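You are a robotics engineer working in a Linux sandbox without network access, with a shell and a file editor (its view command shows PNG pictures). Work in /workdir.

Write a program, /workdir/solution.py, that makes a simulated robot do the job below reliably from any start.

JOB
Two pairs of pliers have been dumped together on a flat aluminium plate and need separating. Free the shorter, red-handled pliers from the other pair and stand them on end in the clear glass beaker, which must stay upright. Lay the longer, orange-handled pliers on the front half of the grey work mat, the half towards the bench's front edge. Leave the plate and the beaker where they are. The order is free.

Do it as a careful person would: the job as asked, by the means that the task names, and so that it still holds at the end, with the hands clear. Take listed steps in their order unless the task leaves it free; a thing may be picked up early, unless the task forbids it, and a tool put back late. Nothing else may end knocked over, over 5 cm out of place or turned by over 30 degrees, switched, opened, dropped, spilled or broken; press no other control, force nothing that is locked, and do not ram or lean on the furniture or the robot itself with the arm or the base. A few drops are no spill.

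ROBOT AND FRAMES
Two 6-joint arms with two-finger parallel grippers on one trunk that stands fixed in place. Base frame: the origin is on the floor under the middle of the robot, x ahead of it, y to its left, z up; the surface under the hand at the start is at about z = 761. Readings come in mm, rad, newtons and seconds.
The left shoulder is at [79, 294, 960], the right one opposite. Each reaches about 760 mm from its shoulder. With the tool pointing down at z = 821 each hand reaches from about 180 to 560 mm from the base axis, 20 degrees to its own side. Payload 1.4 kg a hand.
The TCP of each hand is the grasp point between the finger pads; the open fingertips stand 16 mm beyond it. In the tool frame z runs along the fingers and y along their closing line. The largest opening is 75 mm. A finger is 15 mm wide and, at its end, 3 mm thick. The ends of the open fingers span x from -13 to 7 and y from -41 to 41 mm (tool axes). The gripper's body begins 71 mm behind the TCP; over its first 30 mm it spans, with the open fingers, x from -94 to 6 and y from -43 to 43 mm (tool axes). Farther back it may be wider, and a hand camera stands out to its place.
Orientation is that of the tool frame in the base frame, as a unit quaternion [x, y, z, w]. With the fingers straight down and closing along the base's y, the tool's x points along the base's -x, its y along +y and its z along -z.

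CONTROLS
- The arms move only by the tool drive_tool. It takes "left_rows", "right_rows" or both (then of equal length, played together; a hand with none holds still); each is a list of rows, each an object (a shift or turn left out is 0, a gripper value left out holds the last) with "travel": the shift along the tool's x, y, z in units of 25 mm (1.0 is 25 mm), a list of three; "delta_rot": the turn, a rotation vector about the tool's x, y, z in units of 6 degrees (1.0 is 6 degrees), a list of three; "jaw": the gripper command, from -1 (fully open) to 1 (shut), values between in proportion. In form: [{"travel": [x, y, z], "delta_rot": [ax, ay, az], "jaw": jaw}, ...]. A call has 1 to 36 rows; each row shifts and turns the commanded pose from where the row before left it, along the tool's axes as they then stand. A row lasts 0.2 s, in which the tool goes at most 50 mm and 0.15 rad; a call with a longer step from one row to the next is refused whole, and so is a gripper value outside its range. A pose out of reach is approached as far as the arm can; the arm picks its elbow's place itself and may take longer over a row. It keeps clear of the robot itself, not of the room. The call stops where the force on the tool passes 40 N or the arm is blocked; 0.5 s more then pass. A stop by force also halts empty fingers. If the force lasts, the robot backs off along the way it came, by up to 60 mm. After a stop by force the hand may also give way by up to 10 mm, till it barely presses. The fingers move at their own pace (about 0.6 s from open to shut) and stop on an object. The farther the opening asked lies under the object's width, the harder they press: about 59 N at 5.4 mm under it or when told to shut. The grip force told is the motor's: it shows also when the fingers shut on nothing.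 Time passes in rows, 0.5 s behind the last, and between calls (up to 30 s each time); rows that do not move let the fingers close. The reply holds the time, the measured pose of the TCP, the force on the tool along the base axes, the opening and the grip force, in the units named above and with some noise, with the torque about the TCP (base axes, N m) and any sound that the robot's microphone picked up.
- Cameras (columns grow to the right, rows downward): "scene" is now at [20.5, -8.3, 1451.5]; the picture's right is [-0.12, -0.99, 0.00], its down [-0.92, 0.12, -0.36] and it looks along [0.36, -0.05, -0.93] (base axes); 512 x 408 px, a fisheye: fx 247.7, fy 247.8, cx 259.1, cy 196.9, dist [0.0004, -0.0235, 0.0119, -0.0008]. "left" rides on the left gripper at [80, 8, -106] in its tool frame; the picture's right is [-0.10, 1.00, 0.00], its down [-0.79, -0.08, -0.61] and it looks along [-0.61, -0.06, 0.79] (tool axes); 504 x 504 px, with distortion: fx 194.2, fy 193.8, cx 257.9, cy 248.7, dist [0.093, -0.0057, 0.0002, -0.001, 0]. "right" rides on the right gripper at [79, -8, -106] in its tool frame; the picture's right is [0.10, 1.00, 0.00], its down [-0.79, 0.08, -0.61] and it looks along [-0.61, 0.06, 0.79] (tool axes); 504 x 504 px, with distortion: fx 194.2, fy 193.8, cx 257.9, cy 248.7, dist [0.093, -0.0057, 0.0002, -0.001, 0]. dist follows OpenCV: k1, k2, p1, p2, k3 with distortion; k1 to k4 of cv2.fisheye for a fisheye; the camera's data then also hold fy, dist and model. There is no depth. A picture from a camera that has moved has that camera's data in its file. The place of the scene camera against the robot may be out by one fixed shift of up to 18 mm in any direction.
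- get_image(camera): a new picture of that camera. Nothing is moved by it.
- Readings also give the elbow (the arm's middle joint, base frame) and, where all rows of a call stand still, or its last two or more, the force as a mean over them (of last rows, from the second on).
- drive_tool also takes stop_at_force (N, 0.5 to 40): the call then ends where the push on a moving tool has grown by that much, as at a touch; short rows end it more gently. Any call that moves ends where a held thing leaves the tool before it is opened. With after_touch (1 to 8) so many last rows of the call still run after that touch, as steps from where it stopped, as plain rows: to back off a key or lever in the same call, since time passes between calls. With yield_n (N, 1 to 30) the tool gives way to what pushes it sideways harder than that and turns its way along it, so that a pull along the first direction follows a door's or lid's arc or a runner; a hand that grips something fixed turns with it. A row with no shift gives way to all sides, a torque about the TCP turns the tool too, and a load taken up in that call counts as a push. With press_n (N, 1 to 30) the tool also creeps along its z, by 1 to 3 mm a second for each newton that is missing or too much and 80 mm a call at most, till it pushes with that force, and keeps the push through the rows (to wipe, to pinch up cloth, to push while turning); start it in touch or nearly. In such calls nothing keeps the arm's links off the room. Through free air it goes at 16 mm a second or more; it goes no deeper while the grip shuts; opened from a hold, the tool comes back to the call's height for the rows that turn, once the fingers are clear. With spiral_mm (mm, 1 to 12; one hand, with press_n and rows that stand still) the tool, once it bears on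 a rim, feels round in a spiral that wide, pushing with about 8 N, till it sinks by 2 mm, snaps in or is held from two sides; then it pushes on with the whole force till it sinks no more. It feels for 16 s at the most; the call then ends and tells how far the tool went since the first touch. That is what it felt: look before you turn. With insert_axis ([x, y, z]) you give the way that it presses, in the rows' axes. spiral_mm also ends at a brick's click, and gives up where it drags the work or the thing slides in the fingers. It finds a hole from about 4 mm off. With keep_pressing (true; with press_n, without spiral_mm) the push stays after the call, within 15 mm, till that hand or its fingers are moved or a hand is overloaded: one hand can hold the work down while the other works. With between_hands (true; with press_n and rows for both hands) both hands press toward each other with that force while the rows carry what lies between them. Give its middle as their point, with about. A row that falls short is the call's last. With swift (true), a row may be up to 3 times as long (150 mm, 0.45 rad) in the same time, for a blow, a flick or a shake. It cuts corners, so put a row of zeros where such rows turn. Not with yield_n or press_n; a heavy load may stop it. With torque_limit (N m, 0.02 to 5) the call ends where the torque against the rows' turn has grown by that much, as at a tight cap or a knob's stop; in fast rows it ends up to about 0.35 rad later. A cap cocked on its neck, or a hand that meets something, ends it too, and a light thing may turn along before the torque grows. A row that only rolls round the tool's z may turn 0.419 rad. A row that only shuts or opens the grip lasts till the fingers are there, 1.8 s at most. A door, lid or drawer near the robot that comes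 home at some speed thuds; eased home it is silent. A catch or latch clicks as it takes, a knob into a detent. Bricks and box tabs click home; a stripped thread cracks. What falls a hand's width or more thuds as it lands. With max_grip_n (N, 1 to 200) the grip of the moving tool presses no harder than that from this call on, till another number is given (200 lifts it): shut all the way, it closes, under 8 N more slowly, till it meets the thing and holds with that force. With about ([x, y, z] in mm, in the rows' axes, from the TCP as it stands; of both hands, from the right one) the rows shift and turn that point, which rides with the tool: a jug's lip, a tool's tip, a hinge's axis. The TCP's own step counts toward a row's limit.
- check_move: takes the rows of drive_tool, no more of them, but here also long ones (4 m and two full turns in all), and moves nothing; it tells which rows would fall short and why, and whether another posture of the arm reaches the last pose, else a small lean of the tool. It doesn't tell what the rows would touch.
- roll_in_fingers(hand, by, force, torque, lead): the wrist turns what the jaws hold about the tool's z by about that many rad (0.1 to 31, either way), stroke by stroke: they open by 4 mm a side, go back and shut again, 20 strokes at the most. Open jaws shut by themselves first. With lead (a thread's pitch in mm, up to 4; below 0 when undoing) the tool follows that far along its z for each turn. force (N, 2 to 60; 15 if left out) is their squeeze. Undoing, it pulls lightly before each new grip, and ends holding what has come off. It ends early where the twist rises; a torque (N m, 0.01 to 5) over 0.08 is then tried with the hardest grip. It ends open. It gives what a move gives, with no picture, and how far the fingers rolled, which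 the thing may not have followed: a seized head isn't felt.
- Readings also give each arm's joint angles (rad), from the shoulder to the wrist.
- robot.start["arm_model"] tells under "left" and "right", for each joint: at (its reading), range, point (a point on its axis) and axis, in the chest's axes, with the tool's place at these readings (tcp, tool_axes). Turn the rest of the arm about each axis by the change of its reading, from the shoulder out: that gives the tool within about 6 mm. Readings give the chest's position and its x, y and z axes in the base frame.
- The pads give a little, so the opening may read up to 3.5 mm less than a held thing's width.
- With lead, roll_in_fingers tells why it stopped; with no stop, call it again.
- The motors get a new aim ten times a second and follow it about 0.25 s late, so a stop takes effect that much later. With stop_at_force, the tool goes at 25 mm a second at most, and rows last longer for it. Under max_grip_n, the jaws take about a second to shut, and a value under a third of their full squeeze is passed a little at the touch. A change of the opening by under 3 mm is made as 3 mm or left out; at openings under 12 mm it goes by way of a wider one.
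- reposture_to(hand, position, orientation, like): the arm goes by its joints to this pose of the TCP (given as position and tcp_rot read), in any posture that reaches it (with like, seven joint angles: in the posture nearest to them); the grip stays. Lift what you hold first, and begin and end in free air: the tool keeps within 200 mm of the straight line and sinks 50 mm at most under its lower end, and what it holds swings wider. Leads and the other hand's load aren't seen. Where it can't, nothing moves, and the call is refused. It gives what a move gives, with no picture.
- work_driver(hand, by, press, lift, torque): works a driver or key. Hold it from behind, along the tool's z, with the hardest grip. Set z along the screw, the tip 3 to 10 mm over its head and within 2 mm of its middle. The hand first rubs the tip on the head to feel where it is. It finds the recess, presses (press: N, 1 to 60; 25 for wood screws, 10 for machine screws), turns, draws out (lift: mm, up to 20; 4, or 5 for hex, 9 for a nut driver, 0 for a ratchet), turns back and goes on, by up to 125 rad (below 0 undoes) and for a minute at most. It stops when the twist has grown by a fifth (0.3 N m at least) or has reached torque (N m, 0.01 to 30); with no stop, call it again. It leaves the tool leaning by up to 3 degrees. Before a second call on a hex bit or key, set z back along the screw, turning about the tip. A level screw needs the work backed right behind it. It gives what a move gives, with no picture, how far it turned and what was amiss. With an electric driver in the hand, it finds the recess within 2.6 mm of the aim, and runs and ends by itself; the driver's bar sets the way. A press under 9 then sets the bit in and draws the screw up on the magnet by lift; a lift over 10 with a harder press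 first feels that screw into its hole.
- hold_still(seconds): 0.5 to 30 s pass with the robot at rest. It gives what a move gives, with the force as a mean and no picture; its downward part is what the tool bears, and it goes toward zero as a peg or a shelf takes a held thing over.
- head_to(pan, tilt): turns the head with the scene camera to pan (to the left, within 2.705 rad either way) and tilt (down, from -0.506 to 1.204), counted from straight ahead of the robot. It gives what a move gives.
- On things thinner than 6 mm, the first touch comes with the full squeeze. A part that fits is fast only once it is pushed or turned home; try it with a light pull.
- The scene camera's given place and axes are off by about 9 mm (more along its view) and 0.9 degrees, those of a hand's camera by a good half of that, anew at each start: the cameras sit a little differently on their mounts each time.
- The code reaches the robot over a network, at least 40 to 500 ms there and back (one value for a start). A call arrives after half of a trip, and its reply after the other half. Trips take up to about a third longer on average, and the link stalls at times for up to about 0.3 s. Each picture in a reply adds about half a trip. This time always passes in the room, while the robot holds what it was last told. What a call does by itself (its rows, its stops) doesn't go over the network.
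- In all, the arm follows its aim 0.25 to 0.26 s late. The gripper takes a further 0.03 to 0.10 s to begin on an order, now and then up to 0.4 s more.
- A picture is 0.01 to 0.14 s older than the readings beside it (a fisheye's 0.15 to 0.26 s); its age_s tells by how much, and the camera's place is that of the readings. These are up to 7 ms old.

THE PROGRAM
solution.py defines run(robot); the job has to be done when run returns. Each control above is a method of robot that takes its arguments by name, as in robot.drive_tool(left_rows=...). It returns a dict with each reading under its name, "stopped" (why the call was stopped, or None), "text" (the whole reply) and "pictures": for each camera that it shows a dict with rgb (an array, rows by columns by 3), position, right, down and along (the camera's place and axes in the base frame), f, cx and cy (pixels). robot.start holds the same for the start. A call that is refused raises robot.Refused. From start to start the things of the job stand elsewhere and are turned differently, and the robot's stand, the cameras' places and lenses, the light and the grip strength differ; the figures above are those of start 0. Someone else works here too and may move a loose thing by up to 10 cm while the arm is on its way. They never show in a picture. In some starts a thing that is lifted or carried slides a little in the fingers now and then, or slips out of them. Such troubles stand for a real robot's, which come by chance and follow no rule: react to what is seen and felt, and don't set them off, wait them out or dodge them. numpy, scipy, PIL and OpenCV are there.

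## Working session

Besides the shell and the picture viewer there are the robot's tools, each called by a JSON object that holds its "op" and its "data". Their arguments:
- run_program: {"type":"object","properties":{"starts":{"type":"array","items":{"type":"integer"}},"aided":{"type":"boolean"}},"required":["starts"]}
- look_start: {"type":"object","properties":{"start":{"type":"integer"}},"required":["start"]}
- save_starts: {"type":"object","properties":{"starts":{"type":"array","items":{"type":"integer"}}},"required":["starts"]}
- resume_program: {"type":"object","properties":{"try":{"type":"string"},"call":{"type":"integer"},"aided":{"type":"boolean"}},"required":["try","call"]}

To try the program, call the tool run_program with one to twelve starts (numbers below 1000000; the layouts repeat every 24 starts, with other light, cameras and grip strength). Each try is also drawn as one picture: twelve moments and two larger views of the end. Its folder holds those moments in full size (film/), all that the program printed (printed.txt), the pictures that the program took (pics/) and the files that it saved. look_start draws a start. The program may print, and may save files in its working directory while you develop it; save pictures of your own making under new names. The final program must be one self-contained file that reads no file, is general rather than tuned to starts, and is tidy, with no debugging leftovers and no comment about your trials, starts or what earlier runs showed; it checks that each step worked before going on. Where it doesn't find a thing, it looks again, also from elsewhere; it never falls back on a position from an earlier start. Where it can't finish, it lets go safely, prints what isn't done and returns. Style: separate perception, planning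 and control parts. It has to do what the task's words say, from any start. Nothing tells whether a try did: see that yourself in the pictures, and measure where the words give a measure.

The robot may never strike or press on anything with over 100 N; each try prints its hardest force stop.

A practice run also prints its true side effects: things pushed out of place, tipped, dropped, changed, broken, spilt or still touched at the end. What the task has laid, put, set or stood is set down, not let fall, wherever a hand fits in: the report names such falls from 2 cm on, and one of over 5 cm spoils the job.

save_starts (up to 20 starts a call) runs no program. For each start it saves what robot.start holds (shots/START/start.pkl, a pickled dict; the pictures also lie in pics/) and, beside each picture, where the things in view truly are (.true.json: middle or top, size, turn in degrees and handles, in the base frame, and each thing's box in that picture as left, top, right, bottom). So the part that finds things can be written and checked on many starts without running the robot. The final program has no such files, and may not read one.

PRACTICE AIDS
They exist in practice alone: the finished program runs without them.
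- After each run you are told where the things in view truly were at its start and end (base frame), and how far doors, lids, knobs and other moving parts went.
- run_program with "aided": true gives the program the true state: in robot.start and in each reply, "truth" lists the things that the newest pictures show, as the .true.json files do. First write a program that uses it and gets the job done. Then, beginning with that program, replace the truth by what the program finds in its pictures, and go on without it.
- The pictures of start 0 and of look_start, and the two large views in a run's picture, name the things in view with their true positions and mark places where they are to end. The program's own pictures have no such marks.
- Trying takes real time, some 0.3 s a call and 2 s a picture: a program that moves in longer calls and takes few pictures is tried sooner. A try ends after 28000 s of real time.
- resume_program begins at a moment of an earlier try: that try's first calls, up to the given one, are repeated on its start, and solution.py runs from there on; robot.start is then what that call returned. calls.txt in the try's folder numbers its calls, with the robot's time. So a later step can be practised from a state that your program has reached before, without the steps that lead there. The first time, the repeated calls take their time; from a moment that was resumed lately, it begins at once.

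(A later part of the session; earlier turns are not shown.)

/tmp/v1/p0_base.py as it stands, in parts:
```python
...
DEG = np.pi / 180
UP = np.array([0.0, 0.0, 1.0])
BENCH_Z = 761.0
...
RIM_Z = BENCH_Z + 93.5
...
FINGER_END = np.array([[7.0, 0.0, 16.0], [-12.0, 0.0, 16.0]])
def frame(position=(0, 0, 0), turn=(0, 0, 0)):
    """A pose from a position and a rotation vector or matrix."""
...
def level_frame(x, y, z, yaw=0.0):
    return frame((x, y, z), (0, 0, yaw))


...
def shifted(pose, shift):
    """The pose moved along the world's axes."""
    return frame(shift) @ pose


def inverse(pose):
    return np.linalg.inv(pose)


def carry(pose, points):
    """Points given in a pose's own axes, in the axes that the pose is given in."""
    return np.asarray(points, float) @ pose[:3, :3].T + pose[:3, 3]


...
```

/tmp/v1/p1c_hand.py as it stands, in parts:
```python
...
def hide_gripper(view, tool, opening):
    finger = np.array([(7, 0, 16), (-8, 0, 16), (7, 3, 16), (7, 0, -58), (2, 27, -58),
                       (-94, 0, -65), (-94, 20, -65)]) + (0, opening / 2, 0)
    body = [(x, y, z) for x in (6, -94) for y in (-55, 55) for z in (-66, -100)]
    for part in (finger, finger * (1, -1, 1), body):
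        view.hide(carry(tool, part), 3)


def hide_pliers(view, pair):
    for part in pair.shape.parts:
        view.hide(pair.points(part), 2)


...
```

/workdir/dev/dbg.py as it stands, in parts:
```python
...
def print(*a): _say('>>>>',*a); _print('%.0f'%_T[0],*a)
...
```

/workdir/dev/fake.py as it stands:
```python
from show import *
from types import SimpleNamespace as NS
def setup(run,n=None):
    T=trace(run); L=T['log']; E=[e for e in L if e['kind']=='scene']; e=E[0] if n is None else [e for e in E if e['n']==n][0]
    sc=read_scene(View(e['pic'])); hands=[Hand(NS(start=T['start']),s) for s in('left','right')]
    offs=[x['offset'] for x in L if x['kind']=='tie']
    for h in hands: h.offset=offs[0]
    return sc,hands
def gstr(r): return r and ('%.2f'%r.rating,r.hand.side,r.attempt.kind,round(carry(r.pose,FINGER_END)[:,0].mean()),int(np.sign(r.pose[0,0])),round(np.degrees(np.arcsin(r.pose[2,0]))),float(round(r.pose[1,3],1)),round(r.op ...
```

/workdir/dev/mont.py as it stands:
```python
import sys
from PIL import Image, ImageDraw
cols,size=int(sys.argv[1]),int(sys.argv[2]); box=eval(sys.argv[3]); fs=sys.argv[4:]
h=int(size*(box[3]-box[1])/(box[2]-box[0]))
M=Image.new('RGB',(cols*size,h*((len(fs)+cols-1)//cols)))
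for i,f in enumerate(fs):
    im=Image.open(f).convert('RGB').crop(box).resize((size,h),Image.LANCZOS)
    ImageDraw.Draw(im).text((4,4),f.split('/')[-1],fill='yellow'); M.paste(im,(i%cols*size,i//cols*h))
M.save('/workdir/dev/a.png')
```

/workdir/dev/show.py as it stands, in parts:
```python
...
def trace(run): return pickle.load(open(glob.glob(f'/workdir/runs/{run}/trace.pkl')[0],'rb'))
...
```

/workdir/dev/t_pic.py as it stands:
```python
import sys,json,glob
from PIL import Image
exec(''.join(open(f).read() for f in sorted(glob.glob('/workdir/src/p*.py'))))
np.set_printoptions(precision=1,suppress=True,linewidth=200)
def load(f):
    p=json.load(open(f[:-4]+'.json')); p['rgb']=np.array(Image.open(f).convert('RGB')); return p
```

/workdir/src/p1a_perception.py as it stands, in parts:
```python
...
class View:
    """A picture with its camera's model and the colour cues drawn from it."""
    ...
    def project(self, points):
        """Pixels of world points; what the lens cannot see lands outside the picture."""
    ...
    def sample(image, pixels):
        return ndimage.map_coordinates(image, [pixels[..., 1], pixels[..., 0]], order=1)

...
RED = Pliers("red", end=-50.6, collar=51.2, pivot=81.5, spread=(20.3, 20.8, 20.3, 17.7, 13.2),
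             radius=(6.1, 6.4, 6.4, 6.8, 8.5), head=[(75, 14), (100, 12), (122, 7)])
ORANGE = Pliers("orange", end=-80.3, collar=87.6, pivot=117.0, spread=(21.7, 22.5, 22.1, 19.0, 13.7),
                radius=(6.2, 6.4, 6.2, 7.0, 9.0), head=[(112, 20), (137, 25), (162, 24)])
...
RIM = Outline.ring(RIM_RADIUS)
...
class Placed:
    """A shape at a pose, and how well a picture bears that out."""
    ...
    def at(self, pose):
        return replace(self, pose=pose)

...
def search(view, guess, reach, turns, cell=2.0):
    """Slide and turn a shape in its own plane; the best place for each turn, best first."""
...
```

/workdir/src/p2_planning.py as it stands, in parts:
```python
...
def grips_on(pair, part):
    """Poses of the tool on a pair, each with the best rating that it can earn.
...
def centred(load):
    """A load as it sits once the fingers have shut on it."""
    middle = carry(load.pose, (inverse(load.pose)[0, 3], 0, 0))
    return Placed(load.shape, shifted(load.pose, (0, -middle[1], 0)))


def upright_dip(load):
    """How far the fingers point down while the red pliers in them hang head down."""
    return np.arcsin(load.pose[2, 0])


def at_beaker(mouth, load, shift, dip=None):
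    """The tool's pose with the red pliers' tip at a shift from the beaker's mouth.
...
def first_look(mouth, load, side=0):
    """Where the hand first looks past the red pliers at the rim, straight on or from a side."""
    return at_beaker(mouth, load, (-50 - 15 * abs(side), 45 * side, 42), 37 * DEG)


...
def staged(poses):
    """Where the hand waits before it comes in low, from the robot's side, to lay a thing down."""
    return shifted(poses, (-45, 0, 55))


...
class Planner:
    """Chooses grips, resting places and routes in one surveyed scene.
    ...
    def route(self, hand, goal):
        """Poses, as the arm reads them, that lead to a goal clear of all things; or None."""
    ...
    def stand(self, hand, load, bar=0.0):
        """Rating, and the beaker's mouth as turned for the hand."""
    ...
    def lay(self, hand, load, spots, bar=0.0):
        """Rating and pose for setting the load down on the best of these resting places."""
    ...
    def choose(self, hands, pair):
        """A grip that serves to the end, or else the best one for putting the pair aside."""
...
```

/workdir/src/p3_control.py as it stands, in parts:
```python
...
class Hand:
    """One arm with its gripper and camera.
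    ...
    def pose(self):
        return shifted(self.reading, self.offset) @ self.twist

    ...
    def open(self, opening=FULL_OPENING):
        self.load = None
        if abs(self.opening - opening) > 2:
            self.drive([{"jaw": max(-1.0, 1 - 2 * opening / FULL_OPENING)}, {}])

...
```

```bash
cd /workdir; cat > dev/t_rimvis.py <<'E'
from t_pic import *
import pickle
from types import SimpleNamespace as NS
start=pickle.load(open('/workdir/runs/057_start125/trace.pkl','rb'))['start']
h=Hand(NS(start=start),'left'); pic=start['pictures']['left']
mouth=level_frame(0,0,RIM_Z)
def vis(load,shift,dip):
    tool=at_beaker(mouth,load,shift,dip*DEG); v=View(pic); v.pose=tool@h.mount
    hide_gripper(v,tool,52); hide_pliers(v,load.at(tool@load.pose))
    px=v.project(carry(mouth,RIM.points)); o=ndimage.minimum_filter(v.open,5,mode='constant')
    e=v.eye-mouth[:3,3]
    return int((v.sample(o,px)>0.99).sum()), int(v.project(mouth[:3,3])[1]), int(np.degrees(np.arcsin(e[2]/np.linalg.norm(e))))
print(len(RIM.points))
for g,c in grips_on(Placed(RED,frame()),'handles'):
    load=Placed(RED,inverse(g)); f=int(np.sign(g[0,0])); tilt=round(np.degrees(np.arcsin(g[2,0]))); place=round(carry(g,FINGER_END)[:,0].mean())
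    if upright_dip(load)<0.1: continue
    tip=carry(load.pose,(RED.tip,0,0))
    print(place,f,tilt,'tip',tip[[0,2]].round(),'first',vis(load,(-50,0,42),37),'last',[vis(load,(-40-b,0,22),30) for b in (0,20,40,60)])
E
cd dev; python3 t_rimvis.py
```

```text
72
12 1 25 tip [99. 59.] first (36, 75, 39) last [(52, 66, 33), (35, 84, 31), (19, 99, 28), (15, 110, 26)]
12 1 30 tip [94. 69.] first (51, 75, 39) last [(54, 65, 33), (40, 84, 31), (30, 98, 28), (16, 110, 26)]
12 1 20 tip [102.  50.] first (31, 76, 39) last [(40, 67, 33), (31, 85, 31), (17, 99, 28), (13, 111, 26)]
12 1 12 tip [106.  33.] first (19, 77, 39) last [(34, 68, 33), (19, 86, 30), (15, 100, 28), (11, 111, 26)]
12 -1 -10 tip [-112.   29.] first (9, 235, 70) last [(5, 250, 68), (7, 237, 64), (13, 226, 61), (17, 214, 57)]
12 -1 -22 tip [-106.   54.] first (8, 236, 71) last [(4, 251, 68), (7, 238, 64), (10, 226, 61), (17, 215, 58)]
4 1 25 tip [106.  63.] first (35, 64, 41) last [(43, 53, 35), (33, 73, 32), (17, 89, 30), (13, 101, 28)]
4 1 30 tip [101.  73.] first (47, 64, 41) last [(54, 53, 35), (38, 73, 32), (27, 89, 30), (15, 101, 28)]
4 1 20 tip [110.  52.] first (26, 65, 41) last [(39, 53, 35), (28, 73, 32), (16, 89, 30), (11, 102, 28)]
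4 1 12 tip [114.  35.] first (18, 65, 40) last [(31, 54, 35), (17, 74, 32), (13, 89, 30), (8, 102, 28)]
4 -1 -10 tip [-120.   31.] first (9, 239, 71) last [(6, 253, 69), (8, 241, 65), (13, 230, 62), (19, 218, 58)]
4 -1 -22 tip [-113.   57.] first (9, 239, 71) last [(4, 253, 69), (7, 241, 65), (10, 229, 62), (17, 218, 58)]
-6 1 25 tip [115.  67.] first (32, 50, 42) last [(31, 36, 37), (30, 58, 34), (16, 76, 32), (11, 90, 30)]
-6 1 30 tip [110.  78.] first (37, 51, 42) last [(34, 37, 37), (38, 59, 34), (25, 76, 32), (14, 90, 30)]
-6 1 20 tip [119.  56.] first (22, 49, 43) last [(28, 35, 37), (25, 58, 34), (14, 75, 32), (9, 90, 30)]
-6 1 12 tip [124.  37.] first (16, 49, 43) last [(21, 34, 37), (16, 57, 34), (10, 75, 32), (1, 90, 30)]
-6 -1 -10 tip [-130.   32.] first (10, 243, 73) last [(6, 258, 70), (9, 246, 66), (15, 234, 63), (20, 223, 60)]
-6 -1 -22 tip [-123.   60.] first (9, 242, 72) last [(5, 256, 70), (8, 244, 66), (12, 233, 63), (19, 222, 60)]
30 1 25 tip [82. 52.] first (47, 99, 35) last [(54, 94, 29), (38, 108, 27), (29, 120, 25), (18, 129, 23)]
30 1 30 tip [79. 60.] first (52, 98, 35) last [(56, 92, 29), (42, 107, 27), (34, 119, 25), (19, 128, 23)]
30 1 20 tip [85. 43.] first (35, 100, 35) last [(43, 96, 29), (34, 110, 26), (19, 121, 24), (16, 130, 23)]
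30 1 12 tip [89. 30.] first (25, 102, 35) last [(37, 98, 28), (26, 111, 26), (17, 122, 24), (15, 131, 22)]
30 -1 -10 tip [-94.  26.] first (7, 227, 68) last [(4, 241, 65), (7, 229, 61), (9, 216, 58), (15, 205, 55)]
30 -1 -22 tip [-89.  47.] first (8, 229, 69) last [(4, 244, 66), (7, 231, 62), (10, 219, 59), (16, 207, 55)]
-22 1 25 tip [129.  74.] first (16, 25, 45) last [(15, 6, 40), (22, 33, 37), (14, 54, 35), (6, 71, 33)]
-22 1 30 tip [124.  86.] first (22, 28, 45) last [(19, 9, 40), (29, 36, 37), (18, 56, 35), (11, 72, 32)]
-22 1 20 tip [134.  61.] first (9, 23, 46) last [(10, 3, 41), (11, 31, 38), (12, 53, 35), (0, 70, 33)]
-22 1 12 tip [140.  41.] first (6, 21, 46) last [(4, 0, 41), (8, 29, 38), (6, 51, 35), (0, 69, 33)]
-22 -1 -10 tip [-145.   35.] first (13, 250, 75) last [(7, 264, 72), (11, 252, 68), (15, 241, 65), (23, 230, 62)]
-22 -1 -22 tip [-137.   66.] first (9, 247, 74) last [(6, 261, 71), (9, 249, 68), (13, 239, 64), (23, 228, 61)]
46 1 25 tip [68. 45.] first (52, 119, 32) last [(55, 117, 25), (41, 128, 23), (34, 137, 21), (20, 145, 19)]
46 1 30 tip [65. 52.] first (55, 117, 32) last [(57, 115, 25), (53, 127, 23), (38, 136, 21), (27, 144, 20)]
46 1 20 tip [70. 38.] first (50, 120, 31) last [(54, 119, 25), (39, 130, 23), (29, 139, 21), (20, 146, 19)]
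46 1 12 tip [73. 26.] first (33, 122, 31) last [(43, 121, 24), (33, 132, 22), (20, 140, 20), (18, 147, 19)]
46 -1 -10 tip [-78.  23.] first (6, 218, 65) last [(4, 233, 63), (5, 220, 59), (9, 207, 55), (14, 195, 52)]
46 -1 -22 tip [-74.  41.] first (7, 223, 67) last [(3, 238, 64), (5, 224, 60), (8, 212, 57), (14, 200, 53)]
-36 1 25 tip [142.  80.] first (4, 2, 48) last [(2, -21, 43), (9, 10, 40), (11, 34, 37), (0, 53, 35)]
-36 1 30 tip [136.  93.] first (10, 7, 47) last [(7, -15, 43), (16, 14, 40), (14, 37, 37), (7, 56, 35)]
-36 1 20 tip [147.  66.] first (2, -1, 48) last [(0, -27, 44), (4, 5, 40), (7, 31, 38), (0, 51, 35)]
-36 1 12 tip [153.  43.] first (0, -6, 49) last [(0, -34, 44), (1, 0, 41), (0, 27, 38), (0, 48, 36)]
-36 -1 -10 tip [-159.   38.] first (12, 255, 76) last [(8, 269, 73), (11, 258, 70), (17, 247, 67), (23, 236, 64)]
-36 -1 -22 tip [-150.   72.] first (11, 251, 75) last [(7, 265, 72), (10, 254, 69), (16, 243, 66), (23, 233, 63)]
```

```bash
cd /workdir; cat >> dev/t_rimvis.py <<'E'
print()
for g,c in grips_on(Placed(RED,frame()),'handles'):
    load=Placed(RED,inverse(g)); f=int(np.sign(g[0,0])); tilt=round(np.degrees(np.arcsin(g[2,0]))); place=round(carry(g,FINGER_END)[:,0].mean())
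    if upright_dip(load)<0.1 or place>5: continue
    tip=carry(load.pose,(RED.tip,0,0))
    print(place,f,tilt,'tip',tip[[0,2]].round(),'first',[[vis(load,(-50-15*abs(s)-b,45*s,42),37)[0] for s in (0,1,-1)] for b in (0,15,30)],'last',[[vis(load,(-40-5*abs(s)-b,22*s,22+5*abs(s)),30)[0] for s in (0,1,-1)] for b in (0,15,30,45)])
E
cd dev; python3 t_rimvis.py | sed -n '/^$/,$p'
```

```text
4 1 25 tip [106.  63.] first [[35, 42, 51], [19, 38, 48], [16, 35, 46]] last [[43, 35, 29], [36, 31, 37], [26, 28, 35], [17, 24, 33]]
4 1 30 tip [101.  73.] first [[47, 44, 52], [30, 42, 50], [18, 38, 47]] last [[54, 42, 34], [41, 34, 38], [35, 30, 37], [24, 28, 34]]
4 1 20 tip [110.  52.] first [[26, 40, 50], [17, 36, 47], [14, 34, 44]] last [[39, 32, 27], [32, 29, 36], [17, 26, 34], [15, 23, 32]]
4 1 12 tip [114.  35.] first [[18, 36, 48], [15, 32, 46], [11, 30, 44]] last [[31, 29, 28], [19, 26, 35], [15, 22, 33], [12, 18, 31]]
4 -1 -10 tip [-120.   31.] first [[9, 7, 17], [12, 11, 20], [18, 13, 23]] last [[6, 7, 7], [8, 13, 8], [11, 20, 12], [15, 22, 18]]
4 -1 -22 tip [-113.   57.] first [[9, 6, 15], [11, 9, 20], [16, 10, 24]] last [[4, 4, 5], [7, 7, 8], [9, 18, 10], [13, 22, 15]]
-6 1 25 tip [115.  67.] first [[32, 41, 50], [18, 38, 46], [13, 34, 44]] last [[31, 23, 21], [35, 31, 30], [23, 27, 34], [14, 24, 32]]
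-6 1 30 tip [110.  78.] first [[37, 44, 52], [29, 40, 49], [16, 37, 46]] last [[34, 25, 22], [41, 33, 36], [32, 30, 36], [20, 26, 34]]
-6 1 20 tip [119.  56.] first [[22, 39, 48], [16, 35, 46], [11, 32, 44]] last [[28, 22, 21], [29, 28, 29], [16, 25, 33], [13, 22, 32]]
-6 1 12 tip [124.  37.] first [[16, 35, 46], [13, 31, 44], [7, 28, 42]] last [[21, 20, 20], [18, 24, 26], [14, 20, 32], [10, 16, 30]]
-6 -1 -10 tip [-130.   32.] first [[10, 0, 15], [14, 8, 19], [18, 11, 23]] last [[6, 8, 7], [8, 15, 9], [11, 22, 15], [15, 23, 18]]
-6 -1 -22 tip [-123.   60.] first [[9, 0, 15], [12, 6, 20], [17, 9, 25]] last [[5, 5, 6], [7, 9, 9], [9, 21, 12], [14, 23, 16]]
-22 1 25 tip [129.  74.] first [[16, 39, 29], [15, 36, 45], [10, 32, 43]] last [[15, 15, 14], [21, 19, 18], [16, 26, 23], [12, 22, 30]]
-22 1 30 tip [124.  86.] first [[22, 42, 34], [24, 39, 47], [13, 35, 44]] last [[19, 18, 15], [27, 22, 19], [28, 29, 25], [14, 26, 32]]
-22 1 20 tip [134.  61.] first [[9, 34, 27], [13, 33, 43], [7, 29, 41]] last [[10, 14, 13], [15, 17, 17], [14, 23, 22], [10, 19, 30]]
-22 1 12 tip [140.  41.] first [[6, 27, 25], [8, 29, 41], [0, 25, 39]] last [[4, 11, 11], [8, 14, 15], [10, 18, 20], [2, 13, 28]]
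-22 -1 -10 tip [-145.   35.] first [[13, 0, 19], [16, 0, 22], [22, 7, 25]] last [[7, 10, 8], [9, 20, 13], [13, 22, 15], [18, 24, 21]]
-22 -1 -22 tip [-137.   66.] first [[9, 0, 17], [14, 0, 21], [19, 7, 25]] last [[6, 6, 7], [8, 10, 10], [11, 21, 12], [16, 23, 19]]
-36 1 25 tip [142.  80.] first [[4, 23, 21], [7, 34, 26], [6, 31, 41]] last [[2, 8, 7], [8, 13, 12], [8, 16, 16], [9, 21, 20]]
-36 1 30 tip [136.  93.] first [[10, 26, 23], [10, 37, 30], [11, 33, 43]] last [[7, 12, 9], [13, 15, 14], [17, 18, 17], [13, 23, 23]]
-36 1 20 tip [147.  66.] first [[2, 21, 20], [4, 27, 25], [0, 28, 39]] last [[0, 6, 5], [3, 10, 10], [6, 13, 14], [6, 17, 18]]
-36 1 12 tip [153.  43.] first [[0, 18, 18], [0, 23, 21], [0, 23, 33]] last [[0, 3, 3], [0, 6, 7], [2, 9, 11], [0, 9, 15]]
-36 -1 -10 tip [-159.   38.] first [[12, 0, 19], [17, 0, 23], [23, 0, 25]] last [[8, 10, 9], [9, 21, 11], [14, 22, 16], [18, 24, 22]]
-36 -1 -22 tip [-150.   72.] first [[11, 0, 18], [16, 0, 22], [22, 11, 30]] last [[7, 7, 7], [9, 11, 10], [12, 23, 14], [17, 25, 21]]
```

```bash
cd /workdir; cat dev/dbg.py | head -120; cat dev/grips.py; ls runs | tr '\n' ' ' | tail -c 1500
```

```text
# ---- development trace (not part of the final file) ----
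import pickle as _pk, traceback as _tb
np.set_printoptions(precision=1, suppress=True, linewidth=220)
_LOG=[]; _T=[0.0]; _LAST=[None]
def _ypr(T): return Rotation.from_matrix(T[:3,:3]).as_euler('ZYX',degrees=True)
_F=open('trace.txt','w'); _print=print
def _say(*a): _print('%5.1f'%_T[0],*a,file=_F,flush=True)
def print(*a): _say('>>>>',*a); _print('%.0f'%_T[0],*a)
def _pl(m): return m and dict(cue=m.shape.cue,pose=m.pose,splay=m.splay,hits=m.hits,visible=m.visible)
def _rec(kind,view,**k): _LOG.append(dict(kind=kind,pic=view._pic,n=view._n,pose=view.pose.copy(),**k))
_vi=View.__init__; _N=[0]
def _vinit(s,p): _vi(s,p); s._pic=p; _N[0]+=1; s._n=_N[0]
View.__init__=_vinit
def _wrap(name,fn):
    o=globals()[name]
    def w(*a,**k):
        r=o(*a,**k); fn(r,*a,**k); return r
    globals()[name]=w
def _wrapm(cls,name,after=None,before=None):
    o=getattr(cls,name)
    def w(*a,**k):
        b=before(*a,**k) if before else None
        r=o(*a,**k)
        if after: after(r,b,*a,**k)
        return r
    setattr(cls,name,w)
_wrap('best_of',lambda r,*a:_LAST.__setitem__(0,r))
def _q(m): l=m or _LAST[0]; return ('' if m else 'FAILED ')+'%d/%d'%(l.hits,l.visible)
def _held(m,view,tool,load):
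    l=m or _LAST[0]; d=inverse(load.pose)@inverse(tool)@l.pose; _rec('held',view,m=_pl(l),tool=tool,load=_pl(load))
    _say('  #%d held'%view._n,_q(m),'change',d[:3,3],_ypr(d),'grip at',(inverse(l.pose)@tool)[:3,3],'splay %.1f'%(l.splay/DEG))
_wrap('find_held',_held)
_wrap('shows_behind',lambda r,v,*a:_say('  #%d behind'%v._n,r,_q(_LAST[0])))
def _rim(m,view,rim,reach,*a):
    if not m: return _say('  #%d rim FAILED'%view._n)
    l=m; _rec('rim',view,m=_pl(l),rim=rim,reach=reach); _say('  #%d rim'%view._n,_q(m),l.pose[:3,3]-rim[:3,3],_ypr(inverse(rim)@l.pose))
_wrap('find_rim',_rim)
_wrap('find_plate',lambda m,v,p,*a:(_rec('plate',v,m=_pl(m or _LAST[0]),plate=p),m or _say('  #%d plate'%v._n,_q(m))))
_wrap('find_ground',lambda m,v,sc,pv,*a:(_rec('ground',v,pts=carry((m or _LAST[0]).pose,(m or _LAST[0]).shape.points)),_say('  #%d ground'%v._n,_q(m))))
def _near(m,v,pair,reach,*a):
    l=m or _LAST[0]; _rec('near',v,m=_pl(l),pair=_pl(pair),reach=reach); _say('  #%d near'%v._n,_q(m),l.pose[:3,3],_ypr(l.pose),'splay %.1f'%(l.splay/DEG))
_wrap('find_near',_near)
_wrap('find_propped',lambda m,v,*a:_say('  #%d propped'%v._n,_q(m),_LAST[0].pose[:3,3],_ypr(_LAST[0].pose)))
_wrap('standing_hits',lambda m,v,rim:m>20 and _say('  standing',m))
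def _scene(sc,view,*a,**k):
    _rec('scene',view,scene=sc and dict(mat=sc.mat,plate=sc.plate,rim=sc.rim,stands=sc.red_stands,lying=[_pl(v) for v in sc.lying.values()]))
    if sc is None: return _say('scene None')
    _say('#%d SCENE plate'%view._n,None if sc.plate is None else sc.plate[:2,3],'rim',None if sc.rim is None else sc.rim[:2,3],'stands',sc.red_stands,{k.cue:np.r_[v.pose[:3,3],_ypr(v.pose)[0],v.splay/DEG,v.hits].round().astype(int).tolist() for k,v in sc.lying.items()})
_wrap('read_scene',_scene)
_wrapm(Hand,'look',lambda v,b,h:_rec('look',v,tool=h.pose,reading=h.reading,aim=h.aim,opening=h.opening,side=h.side,shifts=list(h.finger_shifts),load=_pl(h.load)))
_wrapm(Hand,'tie',lambda r,b,h,v,*a:r and (_rec('tie',v,offset=h.offset,twist=h.twist),_say('  #%d tie'%v._n,'d',h.pose[:3,3]-b[:3,3],'offset',h.offset,'twist',np.degrees(turn_between(np.eye(4),h.twist)))),lambda h,*a:h.pose)
_wrapm(Hand,'move',lambda r,b,h,g,*a,**k:_say('  move to',g[:3,3],'left',h.pose[:3,3]-g[:3,3],'%.1fdeg'%np.degrees(gap(h.pose,g)[1]),'lag',h.reading[:3,3]-h.aim[:3,3]))
_wrapm(Hand,'sweep',lambda r,b,h,*a,**k:_say('  sweep',h.side,h.opening,h.reading[:3,3],'lag',h.reading[:3,3]-h.aim[:3,3],'%.1fdeg'%np.degrees(gap(h.aim,h.reading)[1])))
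_wrapm(Hand,'touch_down',lambda r,b,h,*a:_say('  touch',r,'F',h.support,*(('lowest z',h.lowest.round(1),'ypr',_ypr(h.pose@h.load.pose)) if h.load else ('tips z',carry(h.pose,FINGER_END)[:,2].min().round(1))),'lag',h.reading[:3,3]-h.aim[:3,3]))
_wrapm(Hand,'shut',lambda r,b,h,*a:_say('  shut' if h.load is None else '  squeeze',h.opening,'fingers',len(h.finger_shifts),h.finger_shifts and np.median(h.finger_shifts,0)))
_wrapm(Planner,'best_grip',lambda r,b,p,hs,pl,*a:_say('PICK',pl.shape.cue,[getattr(x,'__name__',x) for x in a],r and ('%.2f'%r.rating,r.hand.side,round(carry(r.pose,FINGER_END)[:,0].mean()),int(np.sign(r.pose[0,0])),round(np.degrees(np.arcsin(r.pose[2,0]))),float(round(r.pose[1,3],1)),round(r.opening))))
_wrapm(Job,'stand',before=lambda j,h,*a:(lambda r:_say('STAND %.2f'%r[0],round(yaw_of(r[1])/DEG),'dip %.0f'%(upright_dip(h.load)/DEG)))(j.planner.stand(h,h.load)))
def _lay(j,h,spots,*a):
    r,s=j.planner.lay(h,h.load,spots); _say('LAY %.2f'%r,s is not None and (carry(s,(41,0,0)),_ypr(s).round()))
_wrapm(Job,'lay',before=_lay)
class _Spy:
    def __init__(s,r): s._r=r
    def __getattr__(s,n):
        a=getattr(s._r,n)
        if n in('start','Refused'): return a
        def f(**k):
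            r=a(**k); _T[0]=r.get('time',_T[0]); t=r.get('text','')
            if r.get('stopped') or 'short' in t or 'sound' in t.lower() or 'heard' in t.lower(): _say('  !!',n,r.get('stopped'),'|',[l[:200] for l in t.split('\n') if 'short' in l or 'sound' in l.lower() or 'heard' in l.lower()][:3])
            if 'truth' in r and n=='get_image': _LOG.append(dict(kind='truth',n=_N[0]+1,truth=r['truth']))
            return r
        return f
_run=run
if 'FEW' in globals(): Job.ATTEMPTS=FEW
def run(robot):
    if 'left' not in robot.start.get('pictures',{}):
        robot.start.update({k:v for k,v in robot.hold_still(seconds=.5).items() if k!='pictures'})
        robot.start['pictures']={s:robot.get_image(camera=s)['pictures'][s] for s in('left','right')}
    try: _run(_Spy(robot))
    except Exception: print(_tb.format_exc())
    finally: _print('T %.0f'%_T[0]); _pk.dump(dict(start=robot.start,log=_LOG),open('trace.pkl','wb'))
import sys,glob,re
for f in sorted(sum([glob.glob(f'/workdir/runs/{p}/trace.txt') for p in sys.argv[1:]],[])):
    cur=None; name=f.split('/')[-2].replace('start','')
    for l in open(f):
        t=l.split()[0]
        if 'PICK' in l: pick=re.sub(r"[(),']",'',' '.join(l.split()[2:])).replace('left','L').replace('right','R')
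        elif ' shut ' in l and '>>>>' not in l:
            if cur: print(cur)
            t0=float(t); cur=f'{name} {pick} w{l.split()[2]}:'
        elif cur and ' held ' in l and '!!' not in l and '>>>>' not in l:
            v=[list(map(float,x.split())) for x in re.findall(r'\[([^\]]*)\]',l)]
            cur+=' %.0fs(%.0f,%.0f p%+.0f r%+.0f%s)'%(float(t)-t0,v[2][0],v[2][2],v[1][1],v[1][2],' F' if 'FAILED' in l else '')
        elif cur and 'slipped' in l: cur+=' SLIP@%.0f'%(float(t)-t0)
        elif cur and 'did not shut' in l: cur=None
    if cur: print(cur)
start64 032_start65 032_start66 032_start67 032_start68 032_start69 032_start70 032_start71 033_start0 034_start63 035_start13 035_start15 035_start24 035_start30 035_start31 035_start34 035_start35 035_start44 035_start55 035_start60 035_start63 035_start69 036_start55 037_start55 038_start55 039_start31 039_start55 039_start72 039_start73 039_start74 039_start75 039_start76 039_start77 039_start78 039_start79 039_start80 039_start81 040_start82 040_start83 040_start84 040_start85 040_start86 040_start87 040_start88 040_start89 040_start90 040_start91 040_start92 040_start93 041_start89 042_start89 043_start89 044_start44 044_start59 044_start74 044_start86 044_start88 044_start89 044_start91 044_start93 045_start100 045_start101 045_start102 045_start103 045_start104 045_start105 045_start94 045_start95 045_start96 045_start97 045_start98 045_start99 046_start106 046_start107 046_start108 046_start109 046_start110 046_start111 046_start112 046_start113 046_start114 046_start115 046_start116 046_start117 047_start109 047_start113 048_start109 049_start109 050_start109 051_start113 052_start113 053_start102 053_start109 053_start95 054_start95 055_start118 055_start119 055_start120 055_start121 055_start122 055_start123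 055_start124 055_start125 055_start126 055_start127 055_start128 055_start129 056_start125 057_start125 058_start130 058_start131 058_start132 058_start133 058_start134 058_start135 058_start136 058_start137 058_start138 058_start139 058_start140 058_start141 
```

```bash
cd /workdir; cat > dev/t_stands.py <<'E'
import glob,re,collections
S=collections.defaultdict(list)
for f in sorted(glob.glob('/workdir/runs/0[2-5]*/trace.txt')):
    pick=None; cur=None
    for l in open(f):
        if 'PICK red' in l and 'None' not in l:
            m=re.search(r"\('[\d.]+', '(\w+)', (-?\d+), (-?\d+), (-?\d+)",l)
            if m and 'finish' in l: pick=m.groups()[1:]
        elif 'STAND' in l:
            cur=[f.split('/')[-2],0,0,'']; S[pick].append(cur)
        elif cur and ' rim FAILED' in l: cur[1]+=1
        elif cur and re.search(r'#\d+ rim \d',l): cur[2]+=1
        elif cur and '>>>>' in l: cur[3]=l.split('Setback:')[-1].strip()[:22]; cur=None
        elif cur and 'SCENE' in l: cur=None
for k,v in sorted(S.items(),key=str): print(k,len(v),'fail',sum(x[1] for x in v),'ok',sum(x[2] for x in v),dict(collections.Counter(x[3] for x in v)))
E
python3 dev/t_stands.py
```

```text
('-6', '-1', '-22') 4 fail 14 ok 4 {'the beaker is not wher': 4}
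('-6', '1', '30') 2 fail 0 ok 6 {'': 2}
('12', '1', '12') 2 fail 2 ok 4 {'': 2}
('12', '1', '20') 30 fail 9 ok 69 {'': 23, "the beaker's rim is no": 2, 'induced.': 3, 'the pliers are not to ': 2}
('12', '1', '25') 79 fail 8 ok 198 {'': 61, 'the red pliers have sl': 5, 'induced.': 6, 'the red pliers have co': 6, 'the pliers are not to ': 1}
('12', '1', '30') 12 fail 4 ok 36 {'': 12}
('4', '1', '20') 2 fail 0 ok 6 {'': 2}
('4', '1', '25') 1 fail 0 ok 3 {'': 1}
('4', '1', '30') 4 fail 1 ok 12 {'': 4}
```

```bash
cd /workdir; cp -r src dev/src_058; head -30 dev/show.py; cat > dev/t_carry.py <<'E'
import sys
from fake import *
from multiprocessing import Pool
def desc(h,path,edge):
    c=np.array([carry(q@h.load.pose,(45,0,0))+h.offset for q in path])
    return 'z %4d..%4d max %4d  edge %3d..%3d min %3d len %4d'%(c[0,2],c[-1,2],c[:,2].max(),c[0,0]-edge,c[-1,0]-edge,c[:,0].min()-edge,np.linalg.norm(np.diff(c,axis=0),axis=1).sum())
def one(run):
    sc,hands=setup(run); p=Planner(sc,hands,[]); edge=sc.clutter[sc.clutter[:,2]==BENCH_Z][:,0].max()-20
    out='%s plate %s edge %d rim %s'%(run,sc.plate[:2,3].round(),edge,sc.rim[:2,3].round())
    red=sc.lying[RED]; g=p.choose(hands,red); h=g.hand
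    h.load=centred(red.at(inverse(g.pose))); h.reading=shifted(red.pose@g.pose,80*UP-h.offset); h.opening=53
    r,mouth=p.stand(h,h.load); path=p.route(h,shifted(first_look(mouth,h.load),25*UP-15*mouth[:3,0]))
    out+='\n   red    %s %.2f '%(h.side,r)+desc(h,path,edge)
    del sc.lying[RED]; sc.red_stands=True; p=Planner(sc,hands,[]); h.load=None
    o=sc.lying[ORANGE]; g=p.choose(hands,o); h=g.hand
    h.load=centred(o.at(inverse(g.pose))); h.reading=shifted(o.pose@g.pose,80*UP-h.offset); h.opening=53
    r,spot=p.lay(h,h.load,p.mat_spots); path=p.route(h,shifted(staged(spot@inverse(h.load.pose)),25*UP))
    out+='\n   orange %s %.2f '%(h.side,r)+desc(h,path,edge)
    return out
if __name__=='__main__':
    runs=['039_start%d'%i for i in range(72,82)]+['040_start%d'%i for i in range(82,94)]
    with Pool(6) as P:
        for o in P.imap(one,runs): print(o)
E
nproc; cd dev; time OMP_NUM_THREADS=1 python3 t_carry.py
```

```text
# show.py RUN n1,n2,.. [cols] [zoom] [box]
from load import *
import sys
def trace(run): return pickle.load(open(glob.glob(f'/workdir/runs/{run}/trace.pkl')[0],'rb'))
SH={'red':RED,'orange':ORANGE,'line':RIM,'grey':PLATE}
def PL(d): return d and Placed(SH[d['cue']],d['pose'],d['splay'],d['hits'],d['visible'])
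def overlay(L,n,zoom=1,box=None):
    E=[e for e in L if e['n']==n and 'pic' in e]; v=View(E[0]['pic']); o=np.array(box[:2] if box else (0,0))
    im=v.rgb if box is None else v.rgb[box[1]:box[3],box[0]:box[2]]; im=cv2.resize(im,None,fx=zoom,fy=zoom,interpolation=cv2.INTER_CUBIC if zoom>1 else cv2.INTER_AREA)
    for e in E:
        v.pose=e['pose']; it=[]
        if 'm' in e and (e['kind']!='standing' or e['m']['hits']>30): it=[(PL(e['m']),(255,0,255) if e['kind']=='plate' else (0,255,0))]
        if e['kind']=='look': it=[(Placed(Outline.fingertips(e['opening']),e['tool']),(0,255,255))]
        if e['kind']=='ground': it=[(Placed(Outline('grey',e['pts'],e['pts']),np.eye(4)),(255,0,255))]
        if e['kind']=='scene' and e['scene']:
            s=e['scene']; it=[(p,(0,255,0)) for p in[Placed(MAT,s['mat']),Placed(PLATE,s['plate']),Placed(RIM,s['rim'])]+[PL(p) for p in s['lying']] if p.pose is not None]
        for m,col in it:
            for p in (v.project(carry(m.pose,m.shape.splayed(m.shape.outline(carry(inverse(m.pose),v.eye))[0],m.splay)))-o+.5)*zoom-.5: cv2.circle(im,tuple(int(a) for a in np.round(p)),1 if zoom>=.8 and not v.fisheye else 0,col,-1)
    cv2.putText(im,str(n),(4,16),0,.6,(255,255,0),2); return im
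if __name__=='__main__':
    a=sys.argv; L=trace(a[1])['log']; box=tuple(map(int,a[5].split(','))) if len(a)>5 else None
    sheet([overlay(L,int(n),float(a[4]) if len(a)>4 else 1,box) for n in a[2].split(',')],int(a[3]) if len(a)>3 else 4)
2
039_start72 plate [314.  78.] edge 176 rim [ 353. -191.]
   red    left 1.02 z  867.. 999 max  999  edge 143..167 min 131 len  238
   orange left 0.60 z  856.. 853 max  865  edge 141..254 min 141 len  149
039_start73 plate [417.  23.] edge 188 rim [ 320. -180.]
   red    left 1.02 z  866.. 999 max  999  edge 235..160 min 149 len  223
   orange left 0.58 z  856.. 855 max  856  edge 232..323 min 232 len  119
039_start74 plate [312. 161.] edge 176 rim [ 379. -194.]
   red    left 1.02 z  867.. 999 max  999  edge 142..193 min 113 len  330
   orange left 0.81 z  856.. 855 max  895  edge 139..234 min 139 len  161
039_start75 plate [311. 116.] edge 170 rim [ 302. -160.]
   red    left 1.03 z  867.. 998 max  998  edge 144..150 min  75 len  289
   orange left 0.85 z  856.. 855 max  878  edge 143..249 min 143 len  135
039_start76 plate [353.  39.] edge 194 rim [ 396. -249.]
   red    left 1.01 z  867.. 998 max  998  edge 165..166 min 144 len  266
   orange left 0.66 z  856.. 855 max  937  edge 163..259 min 163 len  362
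039_start77 plate [372.  72.] edge 212 rim [ 341. -143.]
   red    left 1.02 z  867.. 999 max  999  edge 165..156 min  95 len  240
   orange left 0.83 z  857.. 855 max  861  edge 162..258 min 128 len  213
039_start78 plate [351.  87.] edge 194 rim [ 275. -119.]
   red    left 1.02 z  867.. 999 max  999  edge 162..118 min  81 len  237
   orange left 0.83 z  856.. 855 max  860  edge 159..255 min 126 len  210
039_start79 plate [318.  28.] edge 182 rim [ 271. -196.]
   red    left 1.07 z  867.. 998 max  998  edge 141..116 min  41 len  274
   orange right 0.63 z  856.. 855 max  856  edge 139..263 min 139 len  134
039_start80 plate [374.  34.] edge 212 rim [ 386. -201.]
   red    left 1.03 z  867.. 998 max  998  edge 167..173 min 108 len  254
   orange left 0.58 z  856.. 855 max  941  edge 165..258 min 165 len  378
039_start81 plate [392. 130.] edge 230 rim [ 327. -120.]
   red    left 1.02 z  867.. 999 max  999  edge 167..134 min  70 len  281
   orange left 0.83 z  857.. 855 max  857  edge 164..260 min 164 len  254
040_start82 plate [369.  62.] edge 206 rim [ 396. -276.]
   red    left 1.02 z  866.. 999 max  999  edge 168..170 min 151 len  297
   orange left 0.83 z  856.. 855 max  860  edge 165..262 min 132 len  211
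040_start83 plate [408. 126.] edge 248 rim [ 436. -100.]
   red    left 1.02 z  867.. 999 max  999  edge 166..178 min 112 len  245
   orange left 0.83 z  857.. 855 max  857  edge 163..258 min 163 len  260
040_start84 plate [436.  90.] edge 266 rim [ 339. -228.]
   red    left 1.02 z  867..1000 max 1000  edge 175.. 83 min  83 len  289
   orange left 0.83 z  857.. 855 max  866  edge 172..269 min 155 len  171
040_start85 plate [346.  72.] edge 182 rim [ 336. -262.]
   red    left 1.02 z  866.. 999 max  999  edge 170..144 min 144 len  289
   orange left 0.66 z  856.. 855 max  940  edge 167..263 min 167 len  247
040_start86 plate [319. 103.] edge 176 rim [ 351. -144.]
   red    left 1.02 z  867.. 999 max  999  edge 146..165 min 119 len  227
   orange left 0.69 z  857.. 855 max  920  edge 144..240 min 143 len  236
040_start87 plate [397.  29.] edge 236 rim [ 381. -290.]
   red    left 1.03 z  867.. 998 max  998  edge 166..109 min 109 len  296
   orange left 0.60 z  856.. 855 max  856  edge 163..276 min 163 len  122
040_start88 plate [432.  30.] edge 260 rim [ 458. -165.]
   red    left 1.02 z  866.. 999 max  999  edge 178..187 min 144 len  194
   orange left 0.58 z  857.. 855 max  857  edge 175..267 min 175 len  203
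040_start89 plate [355. 118.] edge 194 rim [ 334. -279.]
   red    left 1.02 z  867.. 999 max  999  edge 165..139 min 117 len  353
   orange left 0.83 z  856.. 855 max  935  edge 163..259 min 163 len  230
040_start90 plate [369.  73.] edge 206 rim [ 336. -193.]
   red    left 0.40 z  867.. 998 max 1026  edge 166..156 min 156 len  401
   orange left 0.85 z  857.. 855 max  922  edge 164..265 min 164 len  208
040_start91 plate [303. 108.] edge 164 rim [ 278. -156.]
   red    left 1.02 z  867.. 999 max  999  edge 144..142 min  87 len  262
   orange left 0.83 z  856.. 855 max  875  edge 142..238 min 142 len  135
040_start92 plate [378.  18.] edge 218 rim [ 296. -200.]
   red    left 1.02 z  866.. 999 max  999  edge 166..106 min  93 len  224
   orange left 0.61 z  855.. 855 max  855  edge 164..270 min 164 len  144
040_start93 plate [372.  74.] edge 200 rim [ 414. -191.]
   red    left 1.02 z  867.. 999 max  999  edge 178..204 min 156 len  240
   orange left 0.83 z  857.. 855 max  860  edge 176..271 min 142 len  211
real	0m55.247s
user	1m43.497s
sys	0m1.149s
```

```bash
cd /workdir; python3 dev/mont.py 2 760 "(0,0,512,408)" runs/058_start136/pics/257_scene.png runs/058_start132/pics/029_scene.png
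```

```text
(no output)
```

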